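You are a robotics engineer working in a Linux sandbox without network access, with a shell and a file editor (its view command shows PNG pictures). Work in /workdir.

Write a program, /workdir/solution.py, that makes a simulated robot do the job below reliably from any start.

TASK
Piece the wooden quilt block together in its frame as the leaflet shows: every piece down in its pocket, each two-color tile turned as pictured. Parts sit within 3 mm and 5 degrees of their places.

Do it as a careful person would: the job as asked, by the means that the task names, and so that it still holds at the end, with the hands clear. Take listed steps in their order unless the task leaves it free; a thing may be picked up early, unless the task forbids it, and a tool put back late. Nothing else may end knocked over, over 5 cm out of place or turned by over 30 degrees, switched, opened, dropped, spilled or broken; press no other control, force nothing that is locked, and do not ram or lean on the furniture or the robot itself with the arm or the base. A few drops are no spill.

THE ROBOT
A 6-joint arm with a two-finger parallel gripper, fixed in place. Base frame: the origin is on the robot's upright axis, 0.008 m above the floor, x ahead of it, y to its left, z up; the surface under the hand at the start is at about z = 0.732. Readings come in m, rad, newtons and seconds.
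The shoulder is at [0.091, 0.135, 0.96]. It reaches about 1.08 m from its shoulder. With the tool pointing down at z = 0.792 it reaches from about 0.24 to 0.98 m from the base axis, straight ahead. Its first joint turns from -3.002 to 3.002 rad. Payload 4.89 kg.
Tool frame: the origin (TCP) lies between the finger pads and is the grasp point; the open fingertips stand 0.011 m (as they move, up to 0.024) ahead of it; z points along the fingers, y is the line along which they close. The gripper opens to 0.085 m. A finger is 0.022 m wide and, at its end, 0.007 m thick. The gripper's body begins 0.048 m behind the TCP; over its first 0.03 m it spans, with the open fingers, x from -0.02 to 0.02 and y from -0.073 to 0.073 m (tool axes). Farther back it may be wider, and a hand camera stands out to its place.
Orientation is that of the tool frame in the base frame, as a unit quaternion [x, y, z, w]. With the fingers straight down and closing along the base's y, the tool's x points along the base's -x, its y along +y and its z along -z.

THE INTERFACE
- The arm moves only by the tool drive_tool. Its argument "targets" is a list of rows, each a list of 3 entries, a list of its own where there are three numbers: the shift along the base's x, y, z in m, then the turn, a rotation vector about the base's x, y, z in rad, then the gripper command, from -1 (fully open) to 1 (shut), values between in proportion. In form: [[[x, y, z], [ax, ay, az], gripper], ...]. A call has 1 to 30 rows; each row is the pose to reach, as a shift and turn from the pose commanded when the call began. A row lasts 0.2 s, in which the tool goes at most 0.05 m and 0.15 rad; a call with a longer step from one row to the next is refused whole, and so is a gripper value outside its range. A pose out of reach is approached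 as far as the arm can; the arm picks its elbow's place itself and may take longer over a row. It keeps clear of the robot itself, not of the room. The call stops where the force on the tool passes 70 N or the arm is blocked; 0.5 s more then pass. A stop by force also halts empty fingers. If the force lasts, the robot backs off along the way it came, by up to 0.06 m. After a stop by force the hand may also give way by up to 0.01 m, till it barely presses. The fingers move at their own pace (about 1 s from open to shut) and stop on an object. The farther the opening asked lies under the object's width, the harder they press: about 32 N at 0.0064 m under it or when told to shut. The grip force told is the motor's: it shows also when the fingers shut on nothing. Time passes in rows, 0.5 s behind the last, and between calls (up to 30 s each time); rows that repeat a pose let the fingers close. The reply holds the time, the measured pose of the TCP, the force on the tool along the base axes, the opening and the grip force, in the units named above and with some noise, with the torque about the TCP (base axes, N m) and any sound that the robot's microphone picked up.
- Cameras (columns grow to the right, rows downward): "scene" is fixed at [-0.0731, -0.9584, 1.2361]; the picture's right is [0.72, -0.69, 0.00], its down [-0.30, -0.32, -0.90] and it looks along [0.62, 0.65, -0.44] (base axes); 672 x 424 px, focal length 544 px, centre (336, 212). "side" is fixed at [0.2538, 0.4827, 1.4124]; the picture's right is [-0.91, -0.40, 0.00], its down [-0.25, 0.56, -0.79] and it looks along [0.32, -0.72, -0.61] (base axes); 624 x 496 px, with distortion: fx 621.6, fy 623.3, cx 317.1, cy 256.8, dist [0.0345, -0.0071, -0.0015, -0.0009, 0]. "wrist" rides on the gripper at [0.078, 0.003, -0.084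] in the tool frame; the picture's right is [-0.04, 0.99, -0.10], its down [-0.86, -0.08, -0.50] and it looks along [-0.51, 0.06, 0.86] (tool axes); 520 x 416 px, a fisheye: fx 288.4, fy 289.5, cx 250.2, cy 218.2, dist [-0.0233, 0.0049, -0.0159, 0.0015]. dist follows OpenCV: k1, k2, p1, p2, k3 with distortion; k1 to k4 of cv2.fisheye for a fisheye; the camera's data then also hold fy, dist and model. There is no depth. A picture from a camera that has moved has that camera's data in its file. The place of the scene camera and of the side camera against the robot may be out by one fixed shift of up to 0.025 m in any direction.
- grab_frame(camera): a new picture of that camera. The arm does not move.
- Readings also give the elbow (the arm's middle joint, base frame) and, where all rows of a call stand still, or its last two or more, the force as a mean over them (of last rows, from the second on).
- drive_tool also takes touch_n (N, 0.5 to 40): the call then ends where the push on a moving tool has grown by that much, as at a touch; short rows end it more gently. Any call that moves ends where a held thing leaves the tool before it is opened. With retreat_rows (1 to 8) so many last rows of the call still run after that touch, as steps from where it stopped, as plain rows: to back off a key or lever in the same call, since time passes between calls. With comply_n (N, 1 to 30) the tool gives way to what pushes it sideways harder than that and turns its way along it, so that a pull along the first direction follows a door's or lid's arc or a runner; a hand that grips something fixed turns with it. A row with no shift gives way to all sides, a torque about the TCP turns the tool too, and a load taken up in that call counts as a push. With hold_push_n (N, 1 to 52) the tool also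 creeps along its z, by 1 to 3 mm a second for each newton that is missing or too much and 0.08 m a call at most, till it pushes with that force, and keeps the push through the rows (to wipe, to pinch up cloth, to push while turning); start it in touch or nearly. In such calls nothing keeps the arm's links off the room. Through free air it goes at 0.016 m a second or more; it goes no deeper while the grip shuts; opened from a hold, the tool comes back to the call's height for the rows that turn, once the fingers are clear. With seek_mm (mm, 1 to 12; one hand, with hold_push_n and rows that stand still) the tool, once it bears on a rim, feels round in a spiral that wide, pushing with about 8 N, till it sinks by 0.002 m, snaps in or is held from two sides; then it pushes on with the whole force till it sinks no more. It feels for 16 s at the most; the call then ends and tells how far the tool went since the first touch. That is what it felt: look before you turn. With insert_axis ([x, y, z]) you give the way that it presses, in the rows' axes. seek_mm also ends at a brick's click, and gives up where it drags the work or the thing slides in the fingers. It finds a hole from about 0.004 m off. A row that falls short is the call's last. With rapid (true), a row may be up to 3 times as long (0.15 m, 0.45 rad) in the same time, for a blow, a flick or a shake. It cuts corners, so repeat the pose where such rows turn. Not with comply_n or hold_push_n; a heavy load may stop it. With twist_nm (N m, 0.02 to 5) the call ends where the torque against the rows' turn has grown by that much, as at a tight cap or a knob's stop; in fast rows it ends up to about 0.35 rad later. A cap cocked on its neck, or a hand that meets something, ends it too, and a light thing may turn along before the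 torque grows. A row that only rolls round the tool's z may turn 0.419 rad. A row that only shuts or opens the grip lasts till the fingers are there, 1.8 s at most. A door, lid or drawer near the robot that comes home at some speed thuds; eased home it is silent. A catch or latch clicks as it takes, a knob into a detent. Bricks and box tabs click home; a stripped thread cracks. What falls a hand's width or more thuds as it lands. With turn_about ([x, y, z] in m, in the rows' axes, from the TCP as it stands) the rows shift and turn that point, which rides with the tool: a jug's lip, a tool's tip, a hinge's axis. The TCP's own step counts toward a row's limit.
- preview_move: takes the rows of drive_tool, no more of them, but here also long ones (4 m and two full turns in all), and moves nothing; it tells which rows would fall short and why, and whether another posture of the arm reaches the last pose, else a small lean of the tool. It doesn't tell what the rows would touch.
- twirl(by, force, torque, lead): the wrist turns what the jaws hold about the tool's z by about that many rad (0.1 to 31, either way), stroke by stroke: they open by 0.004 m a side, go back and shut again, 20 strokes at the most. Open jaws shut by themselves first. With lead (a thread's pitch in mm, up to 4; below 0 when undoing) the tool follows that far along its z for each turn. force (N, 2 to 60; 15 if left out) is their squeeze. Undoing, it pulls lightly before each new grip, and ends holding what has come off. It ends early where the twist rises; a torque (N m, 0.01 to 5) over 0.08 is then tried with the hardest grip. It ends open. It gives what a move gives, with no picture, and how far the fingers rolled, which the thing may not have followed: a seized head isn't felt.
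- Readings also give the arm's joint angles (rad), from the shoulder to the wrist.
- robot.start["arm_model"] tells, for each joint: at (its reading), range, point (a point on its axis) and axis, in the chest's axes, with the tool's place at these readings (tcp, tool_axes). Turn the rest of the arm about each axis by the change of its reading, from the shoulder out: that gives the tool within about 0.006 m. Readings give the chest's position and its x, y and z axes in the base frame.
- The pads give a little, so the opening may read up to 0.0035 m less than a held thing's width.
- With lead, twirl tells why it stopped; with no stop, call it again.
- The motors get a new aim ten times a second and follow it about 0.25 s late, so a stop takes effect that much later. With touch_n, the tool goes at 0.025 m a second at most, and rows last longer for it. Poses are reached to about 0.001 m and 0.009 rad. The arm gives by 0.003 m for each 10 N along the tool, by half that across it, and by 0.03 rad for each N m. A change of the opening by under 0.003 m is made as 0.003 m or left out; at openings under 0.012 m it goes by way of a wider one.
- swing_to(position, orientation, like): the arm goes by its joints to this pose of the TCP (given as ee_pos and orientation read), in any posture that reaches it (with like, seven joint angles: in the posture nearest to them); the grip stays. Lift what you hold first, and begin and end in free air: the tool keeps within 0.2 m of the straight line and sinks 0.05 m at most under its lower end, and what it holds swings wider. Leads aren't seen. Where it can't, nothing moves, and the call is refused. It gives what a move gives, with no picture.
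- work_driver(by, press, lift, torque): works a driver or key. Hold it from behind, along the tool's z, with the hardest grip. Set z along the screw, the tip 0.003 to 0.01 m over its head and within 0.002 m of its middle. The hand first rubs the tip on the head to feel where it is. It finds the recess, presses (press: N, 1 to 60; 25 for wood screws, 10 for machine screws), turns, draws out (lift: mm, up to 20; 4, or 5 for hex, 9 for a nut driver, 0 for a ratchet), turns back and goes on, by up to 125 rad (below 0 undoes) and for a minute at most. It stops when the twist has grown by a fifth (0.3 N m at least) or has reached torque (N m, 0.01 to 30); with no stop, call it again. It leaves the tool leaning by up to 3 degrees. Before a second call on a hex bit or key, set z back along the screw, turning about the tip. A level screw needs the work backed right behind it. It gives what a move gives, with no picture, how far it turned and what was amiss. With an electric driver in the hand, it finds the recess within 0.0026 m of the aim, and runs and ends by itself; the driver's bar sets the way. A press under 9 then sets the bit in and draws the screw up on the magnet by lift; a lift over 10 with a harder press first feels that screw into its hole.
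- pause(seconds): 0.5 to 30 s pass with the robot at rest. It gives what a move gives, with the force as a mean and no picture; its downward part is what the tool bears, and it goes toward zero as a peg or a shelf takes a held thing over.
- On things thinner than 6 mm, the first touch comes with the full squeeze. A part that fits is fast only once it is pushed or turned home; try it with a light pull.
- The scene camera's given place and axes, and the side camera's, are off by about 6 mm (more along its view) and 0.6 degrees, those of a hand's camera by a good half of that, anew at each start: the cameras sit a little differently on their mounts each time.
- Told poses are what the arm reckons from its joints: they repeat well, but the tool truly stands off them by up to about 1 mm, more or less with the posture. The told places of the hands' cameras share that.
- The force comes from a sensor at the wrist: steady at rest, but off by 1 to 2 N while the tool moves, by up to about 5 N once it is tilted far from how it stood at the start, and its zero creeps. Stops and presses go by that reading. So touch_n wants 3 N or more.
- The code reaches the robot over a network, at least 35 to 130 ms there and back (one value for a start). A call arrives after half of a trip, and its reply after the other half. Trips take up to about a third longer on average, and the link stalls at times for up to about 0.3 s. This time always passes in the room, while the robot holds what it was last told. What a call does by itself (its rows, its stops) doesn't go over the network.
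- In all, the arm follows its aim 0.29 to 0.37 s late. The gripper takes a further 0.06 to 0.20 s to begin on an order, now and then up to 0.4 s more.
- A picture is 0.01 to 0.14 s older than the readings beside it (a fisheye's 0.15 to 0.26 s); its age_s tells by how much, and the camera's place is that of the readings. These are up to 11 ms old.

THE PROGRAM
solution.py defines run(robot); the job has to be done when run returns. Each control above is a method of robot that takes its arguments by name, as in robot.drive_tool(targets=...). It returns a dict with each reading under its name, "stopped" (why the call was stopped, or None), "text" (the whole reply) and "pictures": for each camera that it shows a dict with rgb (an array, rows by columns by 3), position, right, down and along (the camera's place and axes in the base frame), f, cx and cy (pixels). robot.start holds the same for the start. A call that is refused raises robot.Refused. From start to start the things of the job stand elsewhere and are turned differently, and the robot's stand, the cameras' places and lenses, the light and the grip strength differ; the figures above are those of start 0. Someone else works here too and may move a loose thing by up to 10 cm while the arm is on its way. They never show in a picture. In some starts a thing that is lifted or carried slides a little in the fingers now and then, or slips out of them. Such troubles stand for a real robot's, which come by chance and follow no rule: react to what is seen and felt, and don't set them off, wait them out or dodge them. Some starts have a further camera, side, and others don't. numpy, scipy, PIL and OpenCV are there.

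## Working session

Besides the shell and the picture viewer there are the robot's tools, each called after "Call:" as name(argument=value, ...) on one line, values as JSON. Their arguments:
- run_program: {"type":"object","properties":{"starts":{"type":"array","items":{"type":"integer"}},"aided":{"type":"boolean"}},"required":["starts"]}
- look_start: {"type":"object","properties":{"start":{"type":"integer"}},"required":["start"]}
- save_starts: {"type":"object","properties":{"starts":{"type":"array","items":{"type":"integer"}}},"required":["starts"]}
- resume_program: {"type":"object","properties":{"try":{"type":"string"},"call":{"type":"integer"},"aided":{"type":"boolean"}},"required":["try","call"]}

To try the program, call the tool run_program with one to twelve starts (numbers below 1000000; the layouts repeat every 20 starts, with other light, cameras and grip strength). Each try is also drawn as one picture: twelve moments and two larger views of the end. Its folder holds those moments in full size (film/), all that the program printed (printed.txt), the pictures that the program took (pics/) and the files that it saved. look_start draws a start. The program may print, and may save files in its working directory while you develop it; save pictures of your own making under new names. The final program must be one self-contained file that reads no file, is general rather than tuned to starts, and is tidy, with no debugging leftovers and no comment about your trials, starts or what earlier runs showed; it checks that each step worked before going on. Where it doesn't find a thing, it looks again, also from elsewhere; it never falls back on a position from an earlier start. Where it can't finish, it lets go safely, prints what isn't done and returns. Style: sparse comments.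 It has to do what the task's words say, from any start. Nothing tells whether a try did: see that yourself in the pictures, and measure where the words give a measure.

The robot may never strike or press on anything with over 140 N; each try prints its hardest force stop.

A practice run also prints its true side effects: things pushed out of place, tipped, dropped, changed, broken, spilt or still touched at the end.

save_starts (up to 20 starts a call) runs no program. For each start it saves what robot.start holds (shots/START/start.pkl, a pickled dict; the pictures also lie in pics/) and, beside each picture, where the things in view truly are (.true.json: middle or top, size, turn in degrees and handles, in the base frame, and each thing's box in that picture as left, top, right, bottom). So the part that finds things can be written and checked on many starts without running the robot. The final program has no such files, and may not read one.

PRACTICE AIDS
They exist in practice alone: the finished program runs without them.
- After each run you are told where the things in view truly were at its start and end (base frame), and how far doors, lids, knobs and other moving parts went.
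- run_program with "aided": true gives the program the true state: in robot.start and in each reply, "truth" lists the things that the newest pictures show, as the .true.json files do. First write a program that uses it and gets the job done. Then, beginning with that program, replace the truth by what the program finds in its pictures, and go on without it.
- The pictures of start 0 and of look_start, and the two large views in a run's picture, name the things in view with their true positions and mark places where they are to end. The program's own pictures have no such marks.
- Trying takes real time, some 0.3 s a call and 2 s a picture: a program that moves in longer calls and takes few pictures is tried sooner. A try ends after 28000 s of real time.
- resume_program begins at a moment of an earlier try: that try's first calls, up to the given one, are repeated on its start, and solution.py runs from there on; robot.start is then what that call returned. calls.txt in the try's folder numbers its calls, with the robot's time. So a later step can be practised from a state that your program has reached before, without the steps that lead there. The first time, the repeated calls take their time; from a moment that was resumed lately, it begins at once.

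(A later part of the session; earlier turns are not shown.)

```bash
cd /workdir && cat src/b_piece.py
```

```text
WHITE = 160.0
HUES = {"red": (-25, 14), "green": (90, 165), "yellow": (40, 68), "blue": (205, 255), "orange": (14, 33)}
LEAST_CHROMA = {"red": 25, "green": 13, "yellow": 40, "blue": 25, "orange": 62}
OUTLINES = {"blue": (STRIP, BAR), "orange": (BAR, BAR)}
CREAM_GAIN = {"red": 1.3, "green": 1.7}


class Piece(Box):
    """A piece, named by its colour. A two-colour tile is coloured where x + y > 0 in its own axes."""

    def __init__(self, kind, centre, axes, scale, quality=0.0):
        super().__init__(centre, axes, scale * np.array([*OUTLINES.get(kind, (TILE, TILE)), THICK]) / 2)
        self.kind, self.scale, self.quality = kind, scale, quality

    def posed(self, centre, axes):
        return Piece(self.kind, centre, axes, self.scale, self.quality)

    def nudged(self, x):
        return self.posed(self.centre + self.axes @ x[:3], self.axes @ rot(x[3:6]))

    def tilt(self):
        return np.arccos(np.clip(self.axes[2, 2], -1, 1))

    def upright(self):
        """The same piece with its z through the uppermost face, where its faces look alike."""
        ways = {"blue": (1, 2), "orange": (0, 1, 2)}.get(self.kind, (2,))
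        k = max(ways, key=lambda way: abs(self.axes[2, way]))
        turn = np.cross(UP, np.sign(self.axes[2, k]) * np.eye(3)[k]) * np.pi / 2
        if k == 2 and self.axes[2, 2] < 0:
            turn = np.pi * unit(np.array([1.0, self.kind != "blue", 0.0]))
        return self.posed(self.centre, self.axes @ rot(turn))

    def face_points(self, face=UP):
        """Spots on the face that looks this way in the piece's axes, as shares of its half size."""
        g = np.linspace(-0.72, 0.72, 6)
        spots = [face + a * np.roll(face, 1) + b * np.roll(face, 2) for a in g for b in g]
        return np.array([spot for spot in spots if self.kind not in CREAM_GAIN or abs(spot[0] + spot[1]) > 0.2])


def piece_edges(piece, view):
    """Stretches of the piece's edges that face the camera: middles, half spans, outward ways, creases, lines."""
    eye, half, basis = piece.local(view.eye), piece.half, np.eye(3)
    pixel = np.linalg.norm(eye) / view.focal[0]
    lines = []
    for k, (sa, sb) in itertools.product(range(3), SQUARE):
        a, b = sa * basis[(k + 1) % 3], sb * basis[(k + 2) % 3]
        sight = unit((eye - (a + b) * half) * (1 - basis[k]))
        width_a, width_b = 2 * abs(half @ b) * (a @ sight) / pixel, 2 * abs(half @ a) * (b @ sight) / pixel
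        if max(width_a, width_b) > 3.5 and not 0.3 < min(width_a, width_b) < 3.5:
            crease = min(width_a, width_b) > 1
            bulge = unit(a + b if crease else a + b - sight * ((a + b) @ sight))
            lines.append(((a + b) * (half - BEVEL) + BEVEL * bulge, basis[k], half[k], b if width_a > width_b else a, crease))
    if piece.kind in CREAM_GAIN:
        lines.append((np.sign(eye[2]) * half * UP, unit(np.array([1.0, -1.0, 0.0])), 1.2 * half[0],
                      unit(np.array([1.0, 1.0, 0.0])), False))
    rows = []
    for index, (middle, along, length, outward, crease) in enumerate(lines):
        length -= 0.0015
        count = max(2, int(round(length / max(0.0022, 3 * pixel))))
        rows += [(middle + t * length * along, along * length / count, outward, crease, index)
                 for t in (2 * np.arange(count) + 1) / count - 1]
    return [np.array(column) for column in zip(*rows)]


class PieceMarks:
    """Where the visible edges of a piece lie in a view."""

    def __init__(self, view, piece, reach, others=()):
        self.view, self.count = view, 0
        edges = piece_edges(piece, view)
        use = view.sees(piece.world(edges[0]), others, 0.001) if edges else np.zeros(0, bool)
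        if not use.any():
            return
        self.points, spans, outward, self.crease, self.line = (column[use] for column in edges)
        inside = view.colour_at(piece.world(self.points - 0.007 * outward))
        self.pixels, self.normals, contrast = trace_edges(view, piece.world(self.points), spans @ piece.axes.T,
                                                          outward @ piece.axes.T, reach, inside=inside)
        self.found = contrast > np.where(self.crease, 1.5, 2.5)
        self.outline = ~self.crease & (np.abs(outward).max(1) > 0.9)
        # The marks along one edge share their errors, so together they count for little more than one.
        self.worth = self.found * np.where(self.crease, 0.25, 1.0) / np.bincount(self.line)[self.line] ** 0.7
        self.count = self.found.sum()

    def errors(self, piece, bloom=0.0):
        """Pixels by which the model lies outside the marks; `bloom` is how much the picture swells outlines."""
        return ((self.view.project(piece.world(self.points)) - self.pixels) * self.normals).sum(-1) + bloom * self.outline

    def support(self, piece, bloom):
        """How much of each outline edge lies in place and parts two clearly different colours, on average."""
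        if self.crease.all():
            return 0.0
        inner, outer = (self.view.sample(self.pixels + shift * self.normals) for shift in (-2.5, 2.5))
        step = np.linalg.norm(inner - outer, axis=-1) / (np.linalg.norm(inner, axis=-1) + 10)
        tolerance = max(1.0, 0.0007 * self.view.focal[0] / np.linalg.norm(piece.centre - self.view.eye))
        good = self.found * (np.abs(self.errors(piece, bloom)) < tolerance) * ramp(step, 0.12, 0.27)
        return np.mean([good[self.line == k].mean() for k in np.unique(self.line[~self.crease])])


def colour_share(view, piece, others=(), face=UP):
    """The share of a face of the piece that shows the right colours; None where it is hidden."""
    spots = piece.face_points(face)
    use = view.sees(piece.world(spots * piece.half), others, 0.001)
    if use.mean() < 0.35:
        return None
    hue, saturation, value = hsv(view.colour_at(piece.world(spots * piece.half))[use])
    low, high = HUES[piece.kind]
    right = (hue > low - 4) & (hue < high + 4) & (saturation > 0.25)
    right &= saturation * value > 0.7 * LEAST_CHROMA[piece.kind]
    if piece.kind in CREAM_GAIN:
        right = np.where(spots[use, 0] + spots[use, 1] > 0, right, (saturation < 0.3) & (value > 0.25 * WHITE))
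    return right.mean()


def fit_piece(views, piece, spread, reaches, others=(), face=UP):
    """Fits the piece's pose to its edges; its quality tells how well edges and colours then agree."""
    def residuals(x):
        moved = piece.nudged(x)
        return np.concatenate([m.errors(moved, x[6]) for m in marks])

    x = np.zeros(7)
    for reach in reaches:
        marks = [PieceMarks(view, piece.nudged(x), reach, others) for view in views]
        if min(m.count for m in marks) < 5:
            return Piece(piece.kind, piece.centre, piece.axes, piece.scale)
        x = robust_fit(residuals, x, np.zeros(7), (*spread, 0.4), 0.2 * reach, np.concatenate([m.worth for m in marks]))
    fitted = piece.nudged(x)
    fitted.quality = min(m.support(fitted, x[6]) * (colour_share(m.view, fitted, others, face) or 0) for m in marks)
    return fitted


def fit_tumbled(views, guess, others):
    """Fits a piece that may lean any way, starting from many tilts."""
    if guess.kind == "blue":
        tilts = [(roll, pitch, 0) for roll in (0, 0.4, -0.4, 0.78) for pitch in (0, 0.15, -0.15)]
    else:
        tilts = [(size * np.cos(way), size * np.sin(way), 0) for size in (0.35, 0.7, 1.2)[:2 + (guess.kind != "orange")]
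                 for way in np.arange(8) * np.pi / 4]
    spread = (0.008, 0.008, 0.008, 0.2, 0.2, 0.2)
    rough = [fit_piece(views, guess.posed(guess.centre, guess.axes @ rot(tilt)).upright(), spread, (9, 6, 4), others)
             for tilt in tilts]
    fits = [fit_piece(views, piece.upright(), spread, (4, 3, 2, 2), others)
            for piece in sorted(rough, key=lambda p: -p.quality)[:4]]
    return max(fits, key=lambda p: p.quality - 0.05 * p.tilt()).upright()


def chroma_map(rgb, kind):
    hue, saturation, value = hsv(rgb)
    low, high = HUES[kind]
    return saturation * value * ramp(hue, low - 3, low + 1) * ramp(hue, high + 3, high - 1) * ramp(saturation, 0.3, 0.45)


def paint(view, pieces):
    """Where the view should show each colour, going by these pieces: masks by colour."""
    names = [*HUES, "cream"]
    labels = np.full(view.rgb.shape[:2], len(names), np.uint8)
    for piece in sorted(pieces, key=lambda p: -np.linalg.norm(p.centre - view.eye)):
        parts = [(piece.kind, CORNERS * [0.2, 1, 1] + [x, 0, 0]) for x in np.linspace(-0.8, 0.8, 5)]
        if piece.kind in CREAM_GAIN:
            parts = [(name, CORNERS[side * CORNERS[:, :2].sum(1) >= 0]) for name, side in ((piece.kind, 1), ("cream", -1))]
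            parts += [(name, corners[corners[:, 2] > 0]) for name, corners in parts]
        for name, corners in parts:
            outline = np.int32(view.project(piece.world(corners * piece.half)).round())
            cv2.fillConvexPoly(labels, cv2.convexHull(outline), names.index(name))
    return {name: np.float32(labels == k) for k, name in enumerate(names)}


def match_piece(view, kind, seed, chroma, scale, explained):
    """Best flat pose for a piece around the point `seed` on its top, by matching its silhouette."""
    step = 0.002 if kind == "blue" else 0.0015
    model = Piece(kind, seed - UP * scale * THICK / 2, np.eye(3), scale)
    size = np.linalg.norm(model.half[:2])
    radius, slack = int((size + 0.028) / step), int(size / step)
    extent = (radius + slack) * step
    pixels = view.project(level_grid(seed - extent, seed + extent + step / 2, seed[2], step))
    flat = view.sample(pixels)
    layers = [ramp(chroma_map(flat, kind) / chroma, *((0.4, 0.7) if kind in ("yellow", "orange") else (0.15, 0.4)))]
    parts = [CORNERS]
    if kind in CREAM_GAIN:
        cream = CREAM_GAIN[kind] * flat[radius + slack, radius + slack].max()
        layers.append(ramp(flat.min(-1) / cream, 0.42, 0.7) * ramp(hsv(flat)[1], 0.38, 0.25))
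        parts = [CORNERS[side * CORNERS[:, :2].sum(1) >= 0] for side in (1, -1)]
    layers = [np.float32(layer * (1 - 0.6 * view.sample(pixels, explained[name])))
              for layer, name in zip(layers, (kind, "cream"))]
    turns = {"blue": (180, 2.5), "yellow": (90, 6), "orange": (90, 9)}.get(kind, (360, 6))
    best = (-np.inf, None)
    for yaw in np.radians(np.arange(0, *turns)):
        model.axes = rot_z(yaw)
        masks = [np.zeros((2 * radius + 1,) * 2, np.float32) for _ in parts]
        for top_only, k in itertools.product((False, True), range(len(parts))):
            corners = parts[k][parts[k][:, 2] > 0] if top_only else parts[k]
            sight = model.world(corners * model.half) - view.eye
            spots = view.eye + sight * (seed[2] - view.eye[2]) / sight[:, 2:]
            outline = cv2.convexHull(np.int32(8 * ((spots - seed)[:, 1::-1] / step + radius)))
            for m, mask in enumerate(masks):
                cv2.fillConvexPoly(mask, outline, float(m == k), shift=3)
        score = 0
        for layer, mask in zip(layers, masks):
            ring = cv2.dilate(mask, np.ones((7, 7))) - mask
            kernel = mask / (mask.sum() + 1) - 0.7 * ring / (ring.sum() + 1)
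            score = score + cv2.matchTemplate(layer, kernel, cv2.TM_CCORR) / len(parts)
        i, j = np.unravel_index(np.argmax(score), score.shape)
        if score[i, j] > best[0]:
            best = (score[i, j], model.posed(model.centre + step * np.array([i - slack, j - slack, 0]), model.axes))
    return best


def slide_strip(view, strip):
    """Moves a strip along its length to where it covers most blue."""
    shifts = np.arange(-0.03, 0.0301, 0.001)
    spine = np.array([(x, 0, z) for x in np.linspace(-1, 1, 161) for z in (-1, 1)]) * strip.half
    points = strip.world(spine + shifts[:, None, None] * [1, 0, 0])
    blue = ramp(chroma_map(view.colour_at(points), "blue"), 5, 15)
    cover = np.where(view.sees(points), blue, 1).sum(1)
    return strip.nudged(np.array([shifts[cover > cover.max() - 1.5].mean(), 0, 0, 0, 0, 0]))


def settle_piece(view, guess, others=()):
    """Fits a loose piece in one view: lying flat, unless a tilt explains its edges clearly better."""
    level, free = (0.01, 0.01, 0.004, 1e-4, 1e-4, 0.2), (0.01, 0.01, 0.005, 0.15, 0.15, 0.2)
    if guess.kind == "blue":
        guess = slide_strip(view, fit_piece([view], guess, level, (6, 4), others))
    flat = fit_piece([view], guess, level, (6, 4, 3, 2), others)
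    if flat.quality > 0.95:
        return flat
    tilted = fit_piece([view], guess, free, (8, 6, 4, 3, 2, 2), others)
    return tilted if tilted.quality > flat.quality + 0.08 else flat


def gauge_piece(views, piece, frame, others):
    """Measures a loose piece from two sides; what is nearly level, or nearly as high as the frame, is taken to be so."""
    sight = unit(piece.centre - views[0].eye)
    spread = (0.005, 0.005, 0.006, *[0.4 if piece.summit() > frame.top + 0.008 else 0.1] * 3)
    best = None
    for deeper in (0, -0.007, 0.007, -0.015, 0.015):
        fit = fit_piece(views, piece.posed(piece.centre + deeper * sight, piece.axes), spread, (7, 5, 3, 2, 2), others)
        best = fit if best is None or fit.quality > best.quality + 0.03 else best
        if best.quality > 0.88:
            break
    else:
        fit = fit_tumbled(views, best, others)
        best = fit if fit.quality > best.quality + 0.1 else best
    best = best.upright()
    level = best.posed(best.centre, rot_z(np.arctan2(best.axes[1, 0], best.axes[0, 0])))
    level = fit_piece(views, level, (0.005, 0.005, 0.005, 1e-5, 1e-5, 0.1), (5, 3, 2), others)
    step = frame.top - level.summit()
    if abs(step) < 0.0025:
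        level.centre[2] += step
        level = fit_piece(views, level, (0.005, 0.005, 1e-6, 1e-5, 1e-5, 0.1), (3, 2), others)
    note('  gauge', 1000 * step, np.degrees(best.tilt()), best.quality, level.quality)
    slant = (np.abs(best.axes[2, :2]) * best.half[:2]).max()
    return level if slant < 0.0012 or level.quality > best.quality + 0.02 else best


def find_pieces(view, frame, kinds, known=(), screens=(), thorough=False):
    """Loose pieces of these kinds in a view, apart from the `known` ones and what lies behind `screens`."""
    smooth = cv2.GaussianBlur(view.rgb, (0, 0), 1.0)
    rows, columns = smooth.shape[:2]
    coarse = np.stack(np.meshgrid(np.arange(1.5, columns, 4), np.arange(1.5, rows, 4)), -1)
    ground, height = view.on_level(coarse, frame.top), view.eye[2] - frame.top
    usable = view.sees(ground, screens) & (np.linalg.norm((ground - view.eye)[..., :2], axis=-1) < 1.25 * height)
    usable = cv2.resize(np.float32(usable), (columns, rows))
    found, solids, fringe = [], [frame.box(), *known], np.ones((5, 5))
    explained = paint(view, known)
    for kind in kinds:
        core = int(view.focal[0] * (0.016 if kind == "yellow" else 0.007) / height)
        chroma = chroma_map(smooth, kind) * usable * (1 - cv2.dilate(explained[kind], fringe))
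        seeds = cv2.erode(chroma, cv2.getStructuringElement(cv2.MORPH_ELLIPSE, (core | 1,) * 2))
        searches = 3 * thorough
        for _ in range(12):
            _, strength, _, pixel = cv2.minMaxLoc(seeds)
            if strength < LEAST_CHROMA[kind]:
                break
            cv2.circle(seeds, pixel, 2 * core, 0.0, -1)
            beneath = view.on_level(pixel, frame.top + THICK) - THICK * UP
            stacked = any(box.distance(beneath) < 0.012 for box in solids)
            matches = [match_piece(view, kind, view.on_level(pixel, frame.top + lift), strength, frame.scale, explained)
                       for lift in ((0, 0.016, 0.03) if stacked else (0,))]
            fits = [settle_piece(view, guess, solids) for score, guess in matches if score > (0.3 if thorough else 0.4)]
            piece = max(fits, key=lambda p: p.quality - 2 * p.centre[2], default=None)
            if piece and piece.quality < 0.85 and searches:
                searches -= 1
                tumbled = fit_tumbled([view], matches[len(matches) // 2][1], solids)
                piece = tumbled if tumbled.quality > max(piece.quality + 0.1, 0.7) else piece
            if (piece and piece.quality > 0.5 and -0.03 < piece.centre[2] - frame.top < 0.04
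                    and all(other.distance(piece.centre) > 0.002 for other in [*known, *found])):
                piece.quality *= view.sees(piece.corners(), screens).mean() ** 0.5
                found.append(piece)
                explained = paint(view, [*known, *found])
                seeds *= 1 - cv2.dilate(explained[kind], fringe)
    return found
```

```bash
cd /workdir && cat src/d_leaflet.py src/e_arm.py
```

```text
# The leaflet is an A3 sheet; places on it are (left, up) from the middle of its "from above" picture.
SHEET_MIDDLE = (0.15, 0.085)
SHEET_HALF = (0.21, 0.149)
STEP_ICONS = [(0.166, 0.192), (0.065, 0.192), (-0.035, 0.192), (0.266, 0.060), (0.166, 0.061)]


def white_gain(view):
    """Channel gains that turn the leaflet's paper into a neutral WHITE."""
    _, saturation, value = hsv(view.rgb)
    pale = saturation < 0.4
    paper = view.rgb[pale & (value >= np.percentile(value[pale], 80))]
    return np.float32(WHITE / np.median(paper, 0))


def sheet_axes(yaw, lean):
    """Axes of a sheet that leans back from the robot: into it, to its left, and up it."""
    return rot_z(yaw) @ rot([0.0, lean, 0.0])


def find_plan(view, frame):
    """Finds the leaflet's picture of the whole block, the one farthest to the right.

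    Returns a function that gives the pixels of points on that picture, in the frame's own measures.
    """
    step, radius = 0.0015, 52
    sheet = Box(frame.beside([0.14, 0, -0.02]), sheet_axes(frame.yaw, 0.35), np.zeros(3))
    up, left = np.meshgrid(np.arange(-0.08, 0.3, step), np.arange(-0.33, 0.33, step), indexing="ij")
    points = sheet.world(np.stack([0 * up, left, up], -1))
    flat = view.colour_at(points) * view.sees(points)[..., None]
    maps = {kind: np.float32(ramp(chroma_map(flat, kind), 15, 35) * ramp(hsv(flat)[1], 0.45, 0.6))
            for kind in ("blue", "yellow", "orange")}
    keys = {"yellow": [(0, 0)], "blue": [(2, 0), (-2, 0), (0, 2), (0, -2)],
            "orange": list(itertools.product((-2, 2), repeat=2))}
    offsets = np.stack(np.mgrid[-radius:radius + 1, -radius:radius + 1], -1) * step
    hits = []
    for size, stretch, turn in itertools.product(np.geomspace(0.22, 0.52, 18), (0.88, 1, 1.14), (-0.1, -0.05, 0, 0.05, 0.1)):
        warp = rot_z(turn)[:2, :2] * [size, size * stretch]
        local = offsets @ np.linalg.inv(warp).T
        score = 0
        for kind, weight in (("blue", 0.7), ("yellow", 0.3)):
            on = np.any([(np.abs(local - POCKETS[k][0]) < POCKETS[k][1]).all(-1) for k in keys[kind]], 0)
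            off = ~on & (np.abs(local).max(-1) < 1.15 * FRAME_HALF)
            score = score + weight * cv2.matchTemplate(maps[kind], np.float32(on / on.sum() - off / off.sum()), cv2.TM_CCORR)
        at = np.unravel_index(np.argmax(score), score.shape)
        hits.append((score[at], np.add(at, radius), warp))
    top = max(hit[0] for hit in hits)
    if top < 0.45:
        return None
    right = min(hit[1][1] for hit in hits if hit[0] > 0.75 * top)
    _, at, warp = max((hit for hit in hits if abs(hit[1][1] - right) < 15), key=lambda hit: hit[0])
    cells = np.stack(np.mgrid[:up.shape[0], :up.shape[1]], -1)
    local = step * (cells - at) @ np.linalg.inv(warp).T
    model, seen = [], []
    for kind in keys:
        for middle, half in (POCKETS[k] for k in keys[kind]):
            weight = chroma_map(flat, kind) * (np.abs(local - middle) < half + 0.015).all(-1)
            patch = weight > max(0.55 * weight.max() if kind == "orange" else 0, 15)
            if patch.any():
                model.append(middle)
                seen.append([left[patch].mean(), up[patch].mean()])
    homography = cv2.findHomography(np.array(model), np.array(seen), cv2.RANSAC, 0.002)[0] if len(model) > 6 else None
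    if homography is None:
        return None

    def pixels(spots):
        on_sheet = cv2.perspectiveTransform(np.array(spots, float)[None], homography)[0]
        return view.project(sheet.world(np.insert(on_sheet, 0, 0, axis=1)))
    return pixels


def read_tiles(view, pixels):
    """Colour of each two-colour tile and the quarter turns to its coloured corner; None if unclear."""
    tiles = {}
    spots = np.array([(x, y) for x in np.linspace(-0.7, 0.7, 8) for y in np.linspace(-0.7, 0.7, 8)])
    for key in itertools.product((-1, 0, 1), repeat=2):
        if key == (0, 0):
            continue
        rgb = view.sample(pixels(POCKETS[key][0] + spots * TILE / 2))
        fits = [np.corrcoef(np.clip(spots @ corner, -0.3, 0.3), -rgb.min(-1))[0, 1] for corner in SQUARE]
        turns = int(np.argmax(fits))
        if not fits[turns] > 0.7:
            return None
        red, green, _ = rgb[spots @ SQUARE[turns] > 0.3].mean(0)
        tiles[key] = ("red" if red > green else "green", turns)
    return tiles if sum(kind == "red" for kind, _ in tiles.values()) == 4 else None


def locate_leaflet(views, anchor_view, pixels, frame):
    """The plane through the plan picture on which the views agree best, and how well they agree."""
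    ray = anchor_view.rays(pixels([[0, 0]]))[0]
    spots = np.array([(0, y, z) for y in np.arange(-0.04, 0.25, 0.003) for z in np.arange(-0.035, 0.13, 0.004)])
    greys = [cv2.GaussianBlur(view.rgb.min(-1), (0, 0), 1.5) for view in views]

    def sheet(x):
        return Box(anchor_view.eye + x[0] * ray, sheet_axes(x[1], x[2]), np.zeros(3))

    def agreement(x):
        points = sheet(x).world(spots)
        shades = [view.sample(view.project(points), grey) for view, grey in zip(views, greys)]
        return sum(both.sum() * np.corrcoef(shades[i][both], shades[j][both])[0, 1] for i, j, both in pairs)

    reach = (frame.beside([0.16, 0, 0]) - anchor_view.eye) @ frame.axes[:, 0] / (ray @ frame.axes[:, 0])
    best = np.array([reach, frame.yaw, 0.35])
    seen = [view.sees(sheet(best).world(spots), margin=0.006) for view in views]
    pairs = [(i, j, seen[i] & seen[j]) for i, j in itertools.combinations(range(len(views)), 2)
             if (seen[i] & seen[j]).sum() > 100]
    steps, counts = np.array([0.006, 0.04, 0.08]), (12, 6, 1)
    for _ in range(4):
        best = max((best + steps * k for k in itertools.product(*(range(-n, n + 1) for n in counts))), key=agreement)
        steps, counts = steps / 2, (2, 2, 2)
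    return sheet(best), agreement(best) / max(sum(both.sum() for _, _, both in pairs), 1)


def read_order(views, sheet):
    """The kinds of pieces in the order of the leaflet's steps; None if an icon is unclear."""
    patch = np.array([(0, y, z) for y in np.linspace(-0.013, 0.013, 18) for z in np.linspace(-0.011, 0.011, 18)])
    votes = []
    for icon in STEP_ICONS:
        points = sheet.world(patch + (0, *icon))
        rgb = np.concatenate([view.colour_at(points)[view.sees(points)] for view in views] + [np.zeros((1, 3))])
        amount = {kind: np.maximum(chroma_map(rgb, kind) - 12, 0).sum() for kind in HUES}
        votes.append({kind: amount[kind] / (sum(amount.values()) + 50) for kind in HUES})
    order = max(itertools.permutations(HUES), key=lambda kinds: sum(v[k] for v, k in zip(votes, kinds)))
    return list(order) if sum(v[k] > 0.5 for v, k in zip(votes, order)) >= 4 else None


class Trouble(Exception):
    """A step did not work out."""


class Lost(Exception):
    """No further piece of a kind is to be found."""


def pointing(yaw, lean=(0.0, 0.0, 0.0)):
    return rot(lean) @ rot_z(yaw) @ DOWN


def yaw_and_lean(axes):
    across = np.cross(UP, -axes[:, 2])
    lean = unit(across) * np.arctan2(np.linalg.norm(across), -axes[2, 2])
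    upright = rot(-lean) @ axes @ DOWN
    return np.arctan2(upright[1, 0], upright[0, 0]), lean


def blend(start, end, t):
    """A pose part of the way from start to end. The yaw never wraps, which keeps the wrist within its range."""
    (yaw0, lean0), (yaw1, lean1) = yaw_and_lean(start[1]), yaw_and_lean(end[1])
    return start[0] + t * (end[0] - start[0]), pointing(yaw0 + t * (yaw1 - yaw0), lean0 + t * (lean1 - lean0))


def path(waypoints, stride=0.045, swing=0.125):
    """Poses a row apart that lead from the first waypoint through the others."""
    poses = []
    for start, end in zip(waypoints, waypoints[1:]):
        (yaw0, lean0), (yaw1, lean1) = yaw_and_lean(start[1]), yaw_and_lean(end[1])
        turn = np.hypot(yaw1 - yaw0, np.linalg.norm(lean1 - lean0))
        count = int(np.ceil(max(np.linalg.norm(end[0] - start[0]) / stride, turn / swing, 1)))
        poses += [blend(start, end, (k + 1) / count) for k in range(count)]
    return poses


class Arm:
    def __init__(self, robot):
        self.robot = robot
        self.grip = -1.0
        self.mount = np.zeros(6)
        self.gain = np.ones(3, np.float32)
        self.read(robot.start)
        self.aim = self.pose
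        camera = View(robot.start["pictures"]["wrist"])
        self.camera = (camera.eye - 0.015 * camera.axes[:, 2] - self.position) @ self.axes

    def read(self, reply):
        self.position = np.array(reply["ee_pos"], float)
        self.axes = Rotation.from_quat(reply["orientation"]).as_matrix()
        self.gap = float(np.clip(reply["finger_gap"], 0, MAX_GAP))
        self.force = np.array(reply["force"], float)

    @property
    def pose(self):
        return self.position, self.axes

    def follow(self, poses, **options):
        """Drives through the poses, one to a row, and keeps track of the commanded pose. Returns why it stopped."""
        for first in range(0, len(poses), 22):
            part = poses[first:first + 22]
            rows = [[(p - self.aim[0]).tolist(), rotvec(axes @ self.aim[1].T).tolist(), self.grip] for p, axes in part]
            try:
                reply = self.robot.drive_tool(targets=rows, **options)
            except self.robot.Refused as refusal:
                raise Trouble(f"a move was refused ({refusal})") from refusal
            self.read(reply)
            stopped = reply["stopped"]
            if stopped and "row's line" in stopped:
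                self.aim = min(path([self.aim] + part, 0.0002, 0.004), key=self.distance_to)
            elif stopped or np.linalg.norm(self.position - part[-1][0]) > 0.008:
                self.aim, stopped = self.pose, stopped or "fell short"
            else:
                self.aim = part[-1]
            if stopped:
                return stopped
        return None

    def distance_to(self, pose):
        return np.hypot(np.linalg.norm(pose[0] - self.position), 0.04 * np.linalg.norm(pose[1] - self.axes))

    def move(self, *waypoints, stride=0.045):
        """Goes through free air and comes to rest, so that a picture may follow."""
        stopped = self.follow(path([self.aim, *waypoints], stride) + [waypoints[-1]] * 2)
        if stopped:
            raise Trouble("the piece slipped out of the fingers" if "left the tool" in stopped else f"a move {stopped}")
        self.aim = blend(self.aim, self.pose, 0.15 if self.distance_to(self.aim) < 0.002 else 1.0)

    def feel(self, *waypoints, force, stride=0.004):
        """Goes slowly, stopping at a touch. Tells whether it was stopped."""
        stopped = self.follow(path([self.aim, *waypoints], stride, 30 * stride) + [waypoints[-1]], touch_n=force)
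        if stopped and "left the tool" in stopped:
            raise Trouble("the piece slipped out of the fingers")
        return bool(stopped)

    def set_gap(self, gap):
        self.grip = float(np.clip(1 - 2 * gap / MAX_GAP, -1, 1))
        self.follow([self.aim] * 3)

    def look(self):
        view = View(self.robot.grab_frame(camera="wrist")["pictures"]["wrist"], self.mount, (*self.pose, self.gap))
        view.rgb = view.rgb * self.gain
        return view

    def hand_points(self, gap):
        """Points on the skin of the fingertips and of the rest of the hand, in the tool's axes."""
        tip, inner = tip_reach(gap), gap / 2
        tips = [Box((0, side * (inner + 0.0035), tip - 0.009), np.eye(3), (0.011, 0.0035, 0.009)).skin(0.004)
                for side in (-1, 1)]
        outline = np.array([(0.011, inner + 0.008, tip - 0.018), (0.011, inner + 0.015, tip - 0.024),
                            (0.012, inner + 0.017, tip - 0.038), (0.014, inner + 0.031, tip - 0.047),
                            (0.014, 0.063 + 0.1 * gap, -0.062), (0.014, 0.065 + 0.06 * gap, -0.072),
                            (0.014, 0.060 + 0.1 * gap, -0.085)])
        line = np.concatenate([np.linspace(a, b, 4) for a, b in zip(outline, outline[1:])])
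        body = [line * [x, y, 1] for x in (-1, 0, 1) for y in (-1, 1)]
        ring = np.array([(np.cos(a), np.sin(a), 0) for a in np.arange(16) * np.pi / 8])
        body += [ring * radius - UP * back for radius, back in ((0.038, 0.07), (0.04, 0.11), (0.042, 0.16), (0.055, 0.22))]
        ball = unit(np.array([p for p in itertools.product((-1, 0, 1), repeat=3) if any(p)]))
        return np.concatenate(tips), np.concatenate(body + [self.camera + 0.033 * ball])


def within_reach(position, axes):
    """Whether the elbow and the last joint can give this pose, with the elbow up."""
    yaw, lean = yaw_and_lean(axes)
    wrist = position - 0.242 * axes[:, 2] - (0.06, 0.0, 0.96)
    first_joint = np.arctan2(wrist[1], wrist[0]) - np.arcsin(min(0.134 / np.hypot(*wrist[:2]), 1))
    across = rot_z(first_joint)[:, 1]
    stretch = np.linalg.norm(wrist - 0.134 * across + 0.1 * unit(np.cross(across, axes[:, 2])))
    return 0.16 < stretch < 0.8 and abs(yaw) < 2.4 and abs(yaw - first_joint) < 2.8 and np.linalg.norm(lean) < 0.85
```

```bash
cd /workdir && sed -n 1,345p src/f_job.py
```

```text
TRAVEL = 0.075
CARRY = 0.06
GRIP_DEPTH = 0.0102
SYMMETRY = {"yellow": (0, 1, 2, 3), "orange": (0, 1, 2, 3), "blue": (0, 2), "red": (0,), "green": (0,)}
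NAMES = {"yellow": "yellow tile", "red": "red tile", "green": "green tile", "blue": "strip", "orange": "corner block"}


def note(*a):
    pass


class Grasp:
    """A way to take a piece: the tool's pose, the opening to come down with, and the piece in the tool's axes."""

    def __init__(self, piece, turns, offset, pitch, spare):
        self.axes = piece.axes @ rot_z(turns * np.pi / 2) @ DOWN
        self.width = 2 * piece.half[1 - turns % 2]
        self.opening = self.width + 2 * spare
        tips = piece.world(UP * (piece.half[2] - GRIP_DEPTH * piece.scale + 0.0013 * bool(pitch))) + offset * self.axes[:, 0]
        self.axes = self.axes @ rot([0, pitch, 0])
        self.position = tips - tip_reach(self.width) * self.axes[:, 2]
        self.held = in_hand(piece, self.position, self.axes)
        self.risk = abs(offset) / piece.half[0] * (1 if piece.kind == "blue" else 3) + 2.5 * abs(pitch)
        self.cost = 0.0

    def back(self, distance):
        return self.position - distance * self.axes[:, 2], self.axes

    def unlike(self, other):
        return np.linalg.norm(self.position - other.position) + 0.04 * np.linalg.norm(self.axes - other.axes)


def in_hand(piece, position, axes):
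    return piece.posed((piece.centre - position) @ axes, axes.T @ piece.axes)


def in_room(held, position, axes):
    return held.posed(position + axes @ held.centre, axes @ held.axes)


def between_pads(held):
    """The piece as the closing fingers leave it: centred, with two faces flat on the pads."""
    k = np.argmax(np.abs(held.axes[1]))
    turn = np.cross(held.axes[:, k] * np.sign(held.axes[1, k]), [0, 1, 0])
    return held.posed(held.centre * [1, 0, 1], rot(turn) @ held.axes)


def swing_of(held):
    return np.arctan2(-held.axes[0, 2], -held.axes[2, 2])


def pose_for(held, centre, axes):
    """The tool's pose that brings the held piece to this one."""
    tool = axes @ held.axes.T
    return centre - tool @ held.centre, tool


class Job:
    def __init__(self, robot):
        self.robot = robot
        self.arm = Arm(robot)
        self.frame = self.leaflet = self.held = self.gripped = self.bounds = None
        self.plan, self.filled, self.order = {}, {}, []
        self.loose, self.failures = [], []

    # Getting to know the scene

    def locate_frame(self):
        height = max(self.arm.position[2], BENCH_Z + 0.27)
        fixed = [name for name in self.robot.start["pictures"] if name != "wrist"]
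        guesses = sorted((find_frame(View(self.robot.start["pictures"][name])) for name in fixed), key=lambda g: -g[0])
        spots = [frame.centre[:2] - (0.1, 0) for score, frame in guesses if score > 0.7]
        for x, y in spots + [(0.42, y) for y in (0.0, -0.3, 0.25)]:
            self.arm.move((np.array([np.clip(x, 0.36, 0.56), np.clip(y, -0.4, 0.3), height]), DOWN))
            view = self.arm.look()
            score, frame = find_frame(view)
            frame, share = fit_frame(view, find_frame(view, frame)[1], (0.02, 0.02, 1e-4, 0.1, 0.1), (5, 3, 2))
            note('frame', score, share, frame.pose)
            if score > 1.2 and share > 0.6:
                self.frame = frame
                return view
        raise Trouble("the frame is not to be seen")

    def look_from(self, offset, yaw=0.0, lean=(0.0, 0.0, 0.0)):
        self.travel(self.frame.beside(offset), self.frame.axes @ pointing(yaw, lean))
        return self.arm.look()

    def calibrate_camera(self, overview):
        views = [overview, self.look_from((-0.04, 0, 0.13))]
        self.frame = calibrate(views, self.frame)[0]
        views += [self.look_from((-0.01, 0, 0.09), 1.4), self.look_from((0, -0.04, 0.09), 0, (0.42, 0, 0)),
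                  self.look_from((0, 0, 0.055)), self.look_from((0, 0.04, 0.09), 0, (-0.42, 0, 0)),
                  self.look_from((-0.01, 0, 0.09), -1.4)]
        self.frame, mount, shares = calibrate(views, self.frame)
        note('calibrated', self.frame.pose, mount, np.array(shares))
        if np.median(shares) < 0.6:
            raise Trouble("the hand camera's views of the frame do not agree")
        self.arm.mount = mount
        return views

    def read_leaflet(self, views):
        """Reads the pattern until two pictures agree, then the sheet's place and the order of the steps."""
        readings = []
        for offset in ((-0.01, -0.02, 0.2), (0.02, -0.12, 0.15), (-0.01, -0.1, 0.22), (-0.01, 0.06, 0.22),
                       (0.01, -0.17, 0.17), (0.0, 0.12, 0.16)):
            view = self.look_from(offset, 0, (0, -0.7, 0))
            views.append(view)
            if not readings:
                gain = white_gain(view)
                self.arm.gain = self.arm.gain * gain
                for earlier in views:
                    earlier.rgb = earlier.rgb * gain
            pixels = find_plan(view, self.frame)
            tiles = pixels and read_tiles(view, pixels)
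            readings.append(tiles)
            note('leaflet', tiles and ''.join(a[0] + str(b) for a, b in tiles.values()))
            if tiles and readings.count(tiles) > 1:
                sheet, agreement = locate_leaflet([views[2]] + views[6:], view, pixels, self.frame)
                order = read_order(views[7:], sheet) if agreement > 0.6 else None
                note('sheet', (sheet.centre - self.frame.centre) @ self.frame.axes, agreement, order)
                if order:
                    break
        else:
            raise Trouble("the leaflet cannot be read")
        self.order = order
        self.leaflet = Box(sheet.world((0.03, *SHEET_MIDDLE)), sheet.axes, (0.03, *SHEET_HALF))
        for (i, j), (_, half) in POCKETS.items():
            plain = "yellow" if i == j == 0 else "orange" if i * j else "blue"
            self.plan[i, j] = tiles.get((i, j), (plain, int(half[1] > half[0])))

    def seat(self, key):
        return self.frame.seat(key, *self.plan[key])

    def seats(self):
        return [self.seat(key) for key in self.filled]

    def missing(self, kind):
        return [key for key in self.plan if self.plan[key][0] == kind and key not in self.filled]

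    def unaccounted(self, kind):
        return len(self.missing(kind)) - sum(p.kind == kind and p.quality > 0.72 for p in self.loose)

    def observe(self, view, thorough=True):
        """Brings the list of loose pieces up to date with this view. Returns those that it shows."""
        shown, kept, seats = [], [], self.seats()
        for piece in self.loose:
            others = [p for p in self.loose + seats if p is not piece and p.distance(piece.centre) < 0.12] + [self.leaflet]
            steep = unit(view.eye - piece.centre)[2] > 0.68
            if not steep or view.sees(piece.world(piece.face_points() * piece.half * [1.4, 1.4, 1]), others).mean() < 0.9:
                kept.append(piece)
                continue
            again = fit_piece([view], piece, (0.004, 0.004, 0.003, 0.03, 0.03, 0.1), (5, 3, 2),
                              others + [self.frame.box()])
            if again.quality > 0.88:
                shown.append(again)
        kinds = [k for k in HUES if len(self.missing(k)) > sum(p.kind == k and p.quality > 0.8 for p in shown + kept)]
        for piece in find_pieces(view, self.frame, kinds, shown + seats, [self.leaflet], thorough):
            twin = next((p for p in kept if p.kind == piece.kind and p.distance(piece.centre) < 0.006), None)
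            if twin is None or piece.quality > twin.quality:
                kept = [p for p in kept if p is not twin]
                shown.append(piece)
        self.loose = [p for kind in HUES for p in sorted((p for p in shown + kept if p.kind == kind),
                                                        key=lambda p: -p.quality)[:len(self.missing(kind))]]
        return [p for p in shown if p in self.loose]

    def survey(self, kinds):
        """Looks over the bench, from more and more places, until all pieces of these kinds are found."""
        spots = [(-0.05, -0.24, 0.18), (-0.05, 0.0, 0.2), (-0.05, 0.22, 0.18), (-0.07, 0.36, 0.18), (0.04, 0.32, 0.17),
                 (-0.13, 0.2, 0.17), (-0.13, -0.1, 0.17), (-0.09, -0.34, 0.18), (0.03, -0.33, 0.17), (0.02, -0.17, 0.14),
                 (0.0, 0.0, 0.13), (0.02, 0.17, 0.14)]
        for count, offset in enumerate(spots):
            try:
                self.observe(self.look_from(offset, -self.frame.yaw), count > 3 or self.bounds is not None)
            except Trouble as e:
                note('survey', e)
                continue
            note('survey', offset, [int(self.unaccounted(k)) for k in kinds])
            if all(self.unaccounted(kind) <= 0 for kind in kinds):
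                break
        note('loose', ' '.join('%s%.2f' % (p.kind[0], p.quality) for p in self.loose))
        if self.bounds is None:
            ways = np.array([np.cross(self.leaflet.axes[:, 1], UP), self.leaflet.axes[:, 1], -self.leaflet.axes[:, 1]])
            corners = np.concatenate([box.corners() for box in self.loose + [self.frame.box()]])
            self.bounds = ways, (corners @ ways.T).max(0)

    def track_frame(self, view, others=()):
        frame, share = fit_frame(view, self.frame, (0.001, 0.001, 1e-5, 0.006, 1e-6), (5, 3, 2), self.filled,
                                 [*others, *self.loose])
        note('  frame', 1000 * (frame.pose - self.frame.pose)[[0, 1, 3]], share)
        if share < 0.6:
            raise Trouble("the frame is not where it was")
        self.frame = frame

    def frame_guesses(self, view):
        """Where the frame may be: where it was, where its lattice shows, or under a piece like one that is in it."""
        def moved(centre, yaw):
            return Frame([*centre[:2], old.top, old.yaw + wrap(yaw - old.yaw, np.pi / 2), old.scale])

        old = self.frame
        yield old
        rough = find_frame(view)[1]
        rough = find_frame(view, moved(rough.centre, rough.yaw))[1]
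        yield moved(rough.centre, rough.yaw)
        for key in list(self.filled)[:1]:
            tops = Frame(old.pose + [0, 0, THICK - POCKET_DEPTH, 0, 0])
            for piece in find_pieces(view, tops, [self.plan[key][0]], screens=[self.leaflet]):
                frame = moved(piece.centre, np.arctan2(piece.axes[1, 0], piece.axes[0, 0]))
                yield moved(frame.world(-np.append(POCKETS[key][0], 0)), frame.yaw)

    def refind_frame(self):
        for offset in ((-0.04, 0, 0.12), (-0.06, 0, 0.2), (-0.09, 0.1, 0.22), (-0.09, -0.1, 0.22)):
            view = self.look_from(offset)
            for guess in self.frame_guesses(view):
                frame, share = fit_frame(view, guess, (0.01, 0.01, 1e-5, 0.05, 1e-6), (6, 4, 3, 2), self.filled, self.loose)
                note('refind', share, frame.pose)
                if share > 0.65:
                    self.frame = frame
                    return
        raise Trouble("the frame is not to be seen")

    # Planning

    def leaflet_room(self, points, poses):
        return min(self.leaflet.distance(position + points @ axes.T).min() for position, axes in poses)

    def route(self, start, end):
        """Waypoints from start to end that keep the hand and what it holds off the leaflet."""
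        if self.leaflet is None:
            return [end]
        points = np.concatenate([*self.arm.hand_points(self.arm.gap)] + ([self.held.skin()] if self.held else []))
        wanted = min(0.02, self.leaflet_room(points, [start, end]) - 0.001)
        ahead = np.cross(self.leaflet.axes[:, 1], UP)
        foot = (self.leaflet.corners() @ ahead).min()
        routes = [[end]] + [[(p - ahead * max(p @ ahead - foot + room, 0), a) for p, a in (start, end)] + [end]
                            for room in (0.08, 0.11, 0.15)]
        return next((r for r in routes if self.leaflet_room(points, path([start] + r, 0.01)) >= wanted), routes[-1])

    def travel(self, position, axes):
        self.arm.move(*self.route(self.arm.aim, (position, axes)))

    def carry(self, position, axes):
        """Takes the held piece away from the bench's edge and to above this pose, no higher than it has to go."""
        start, ahead = self.arm.aim, self.frame.axes[:, 0]
        inward = start[0] + ahead * np.clip((self.frame.centre - start[0]) @ ahead - 0.07, 0, 0.07), start[1]
        waypoints = [start, inward] if np.linalg.norm(position - start[0]) > 0.1 else [start]
        boxes = self.seats() + self.loose
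        clearance = 0.008 + 0.08 * self.held.half.max()
        height, poses = start[0][2], []
        for p, a in [start] + path(waypoints + self.route(waypoints[-1], (position, axes)), 0.03):
            points = in_room(self.held, p, a).skin(0.012)
            below = [box.summit() for box in boxes if box.distance(points * [1, 1, 0] + box.centre * UP).min() < 0.04]
            height = max(height, p[2] + max(below + [self.frame.top]) + clearance - points[:, 2].min())
            poses.append((np.append(p[:2], height), a))
        self.arm.move(*path([start, poses[0]], 0.012), *poses)

    def rise(self):
        position, axes = self.arm.aim
        height = self.frame.top + (CARRY if self.held else TRAVEL) - position[2]
        if height > 0.002:
            back = position - axes[:, 2] * min(height, 0.02)
            self.arm.move((back, axes), (np.append(back[:2], position[2] + height), axes), stride=0.02)

    def placement(self, held, keys):
        """The best way to put the held piece into one of these pockets: (cost, key, quarter turns, lean)."""
        if abs(swing_of(held)) > 0.2:
            return None
        _, body = self.arm.hand_points(2 * np.abs(held.axes[1]) @ held.half + 0.006)
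        options = []
        for key, extra in itertools.product(keys, SYMMETRY[held.kind]):
            turns, seat = self.plan[key][1] + extra, self.seat(key)
            for lean in np.radians((0, 2, 4, 6, 8, 10, 12) if key[0] > 0 else (0,)):
                pose = pose_for(held, seat.centre, self.frame.axes @ rot([0, -lean, 0]) @ rot_z(turns * np.pi / 2))
                if not within_reach(*pose):
                    break
                if self.leaflet_room(body, [pose]) > 0.003:
                    options.append((4 * lean + 0.1 * abs(yaw_and_lean(pose[1])[0]) - 0.02 * key[0], key, turns, lean))
                    break
        return min(options, default=None)

    def open_pockets(self, kind, piece=None):
        return [key for key in self.missing(kind) if not self.lying_on(key, piece)]

    def lying_on(self, key, but=None):
        return [p for p in self.loose if p is not but and p.centre[2] > self.frame.top - 0.005
                and self.seat(key).distance(p.skin()).min() < 0.011]

    def rate_grasp(self, piece, near, *way):
        """The grasp with the opening that leaves most room around the fingers, with its risk and cost."""
        best = None
        for spare in (0.007, 0.005, 0.0035, 0.0025, 0.0017):
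            grasp = Grasp(piece, *way, spare)
            tips, body = (grasp.position + part @ grasp.axes.T for part in self.arm.hand_points(grasp.opening))
            points = np.concatenate([tips - back * grasp.axes[:, 2] for back in (0.0015, 0.02)] + [body])
            room = min(spare, *(box.distance(points).min() for box in near))
            if best is None or room > best[0] + 0.0002:
                best = room, grasp, points, body
            if room >= spare:
                break
        room, grasp, points, body = best
        ways, limits = self.bounds
        overhang = ((points @ ways.T).max(0) - np.maximum(limits, (piece.corners() @ ways.T).max(0))).max()
        room = min(room, points[:, 2].min() - piece.corners()[:, 2].min() + 0.001, body[:, 2].min() - self.frame.foot)
        grasp.risk += (1.5 * ramp(room, 0.004, 0.001) + 1000 * max(0.001 - room, 0) + 50 * max(overhang - 0.025, 0)
                       + 500 * max(0.008 - self.leaflet.distance(points).min(), 0))
        placement = self.placement(grasp.held, self.open_pockets(piece.kind, piece))
        yaw, lean = yaw_and_lean(grasp.axes)
        grasp.cost = (grasp.risk + 1.5 * sum(grasp.unlike(failure) < 0.012 for failure in self.failures) + 0.1 * yaw ** 2
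                      + 3 * lean @ lean + (placement[0] if placement else 2.0))
        return grasp

    def grasps(self, piece):
        """Ways to take the piece, the cheapest first. Awkward ones are looked at only if no plain one will do."""
        near = [box for box in self.loose + self.seats() if box is not piece and box.distance(piece.centre) < 0.13]
        strip = piece.kind == "blue"
        offsets = piece.half[0] * np.array([0, -0.15, 0.15, -0.3, 0.3, -0.5, 0.5] if strip else [0, -0.45, 0.45])
        pitches = (0.17, -0.17, 0.35, -0.35, 0.6, -0.6, 0.95, -0.95)[:4 if strip else 8]
        options = []
        for batch in ([(0, 0)], [(offset, 0) for offset in offsets[1:]], [(0, pitch) for pitch in pitches]):
            for turns, way in itertools.product((0, 2) if strip else range(4), batch):
                if within_reach(*Grasp(piece, turns, *way, 0).back(0)):
                    options.append(self.rate_grasp(piece, near + [self.frame.box()], turns, *way))
            if any(grasp.cost < 0.8 for grasp in options):
                break
        return sorted(options, key=lambda grasp: grasp.cost)

    def choose(self, kind):
        """The next piece to take: whatever lies in the way, else the one with the fewest easy grasps."""
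        def rank(piece):
            options = self.grasps(piece)
            if not options:
                return np.inf
            return 3 * (piece.quality <= 0.72) + max(options[0].cost, 0.6) + 0.1 * sum(g.risk < 0.3 for g in options)

        if self.unaccounted(kind) >= len(self.missing(kind)):
            self.survey([kind])
        strays = [p for key in self.missing(kind) for p in self.lying_on(key)]
        strays += [p for p in self.loose if p.kind == kind and p.quality > 0.72 and p.summit() > self.frame.top + 0.012]
        if strays:
            return max(strays, key=lambda p: p.summit())
        piece = min((p for p in self.loose if p.kind == kind), key=rank, default=None)
        if piece is None:
            raise Lost(kind)
        return piece

    # Handling
```

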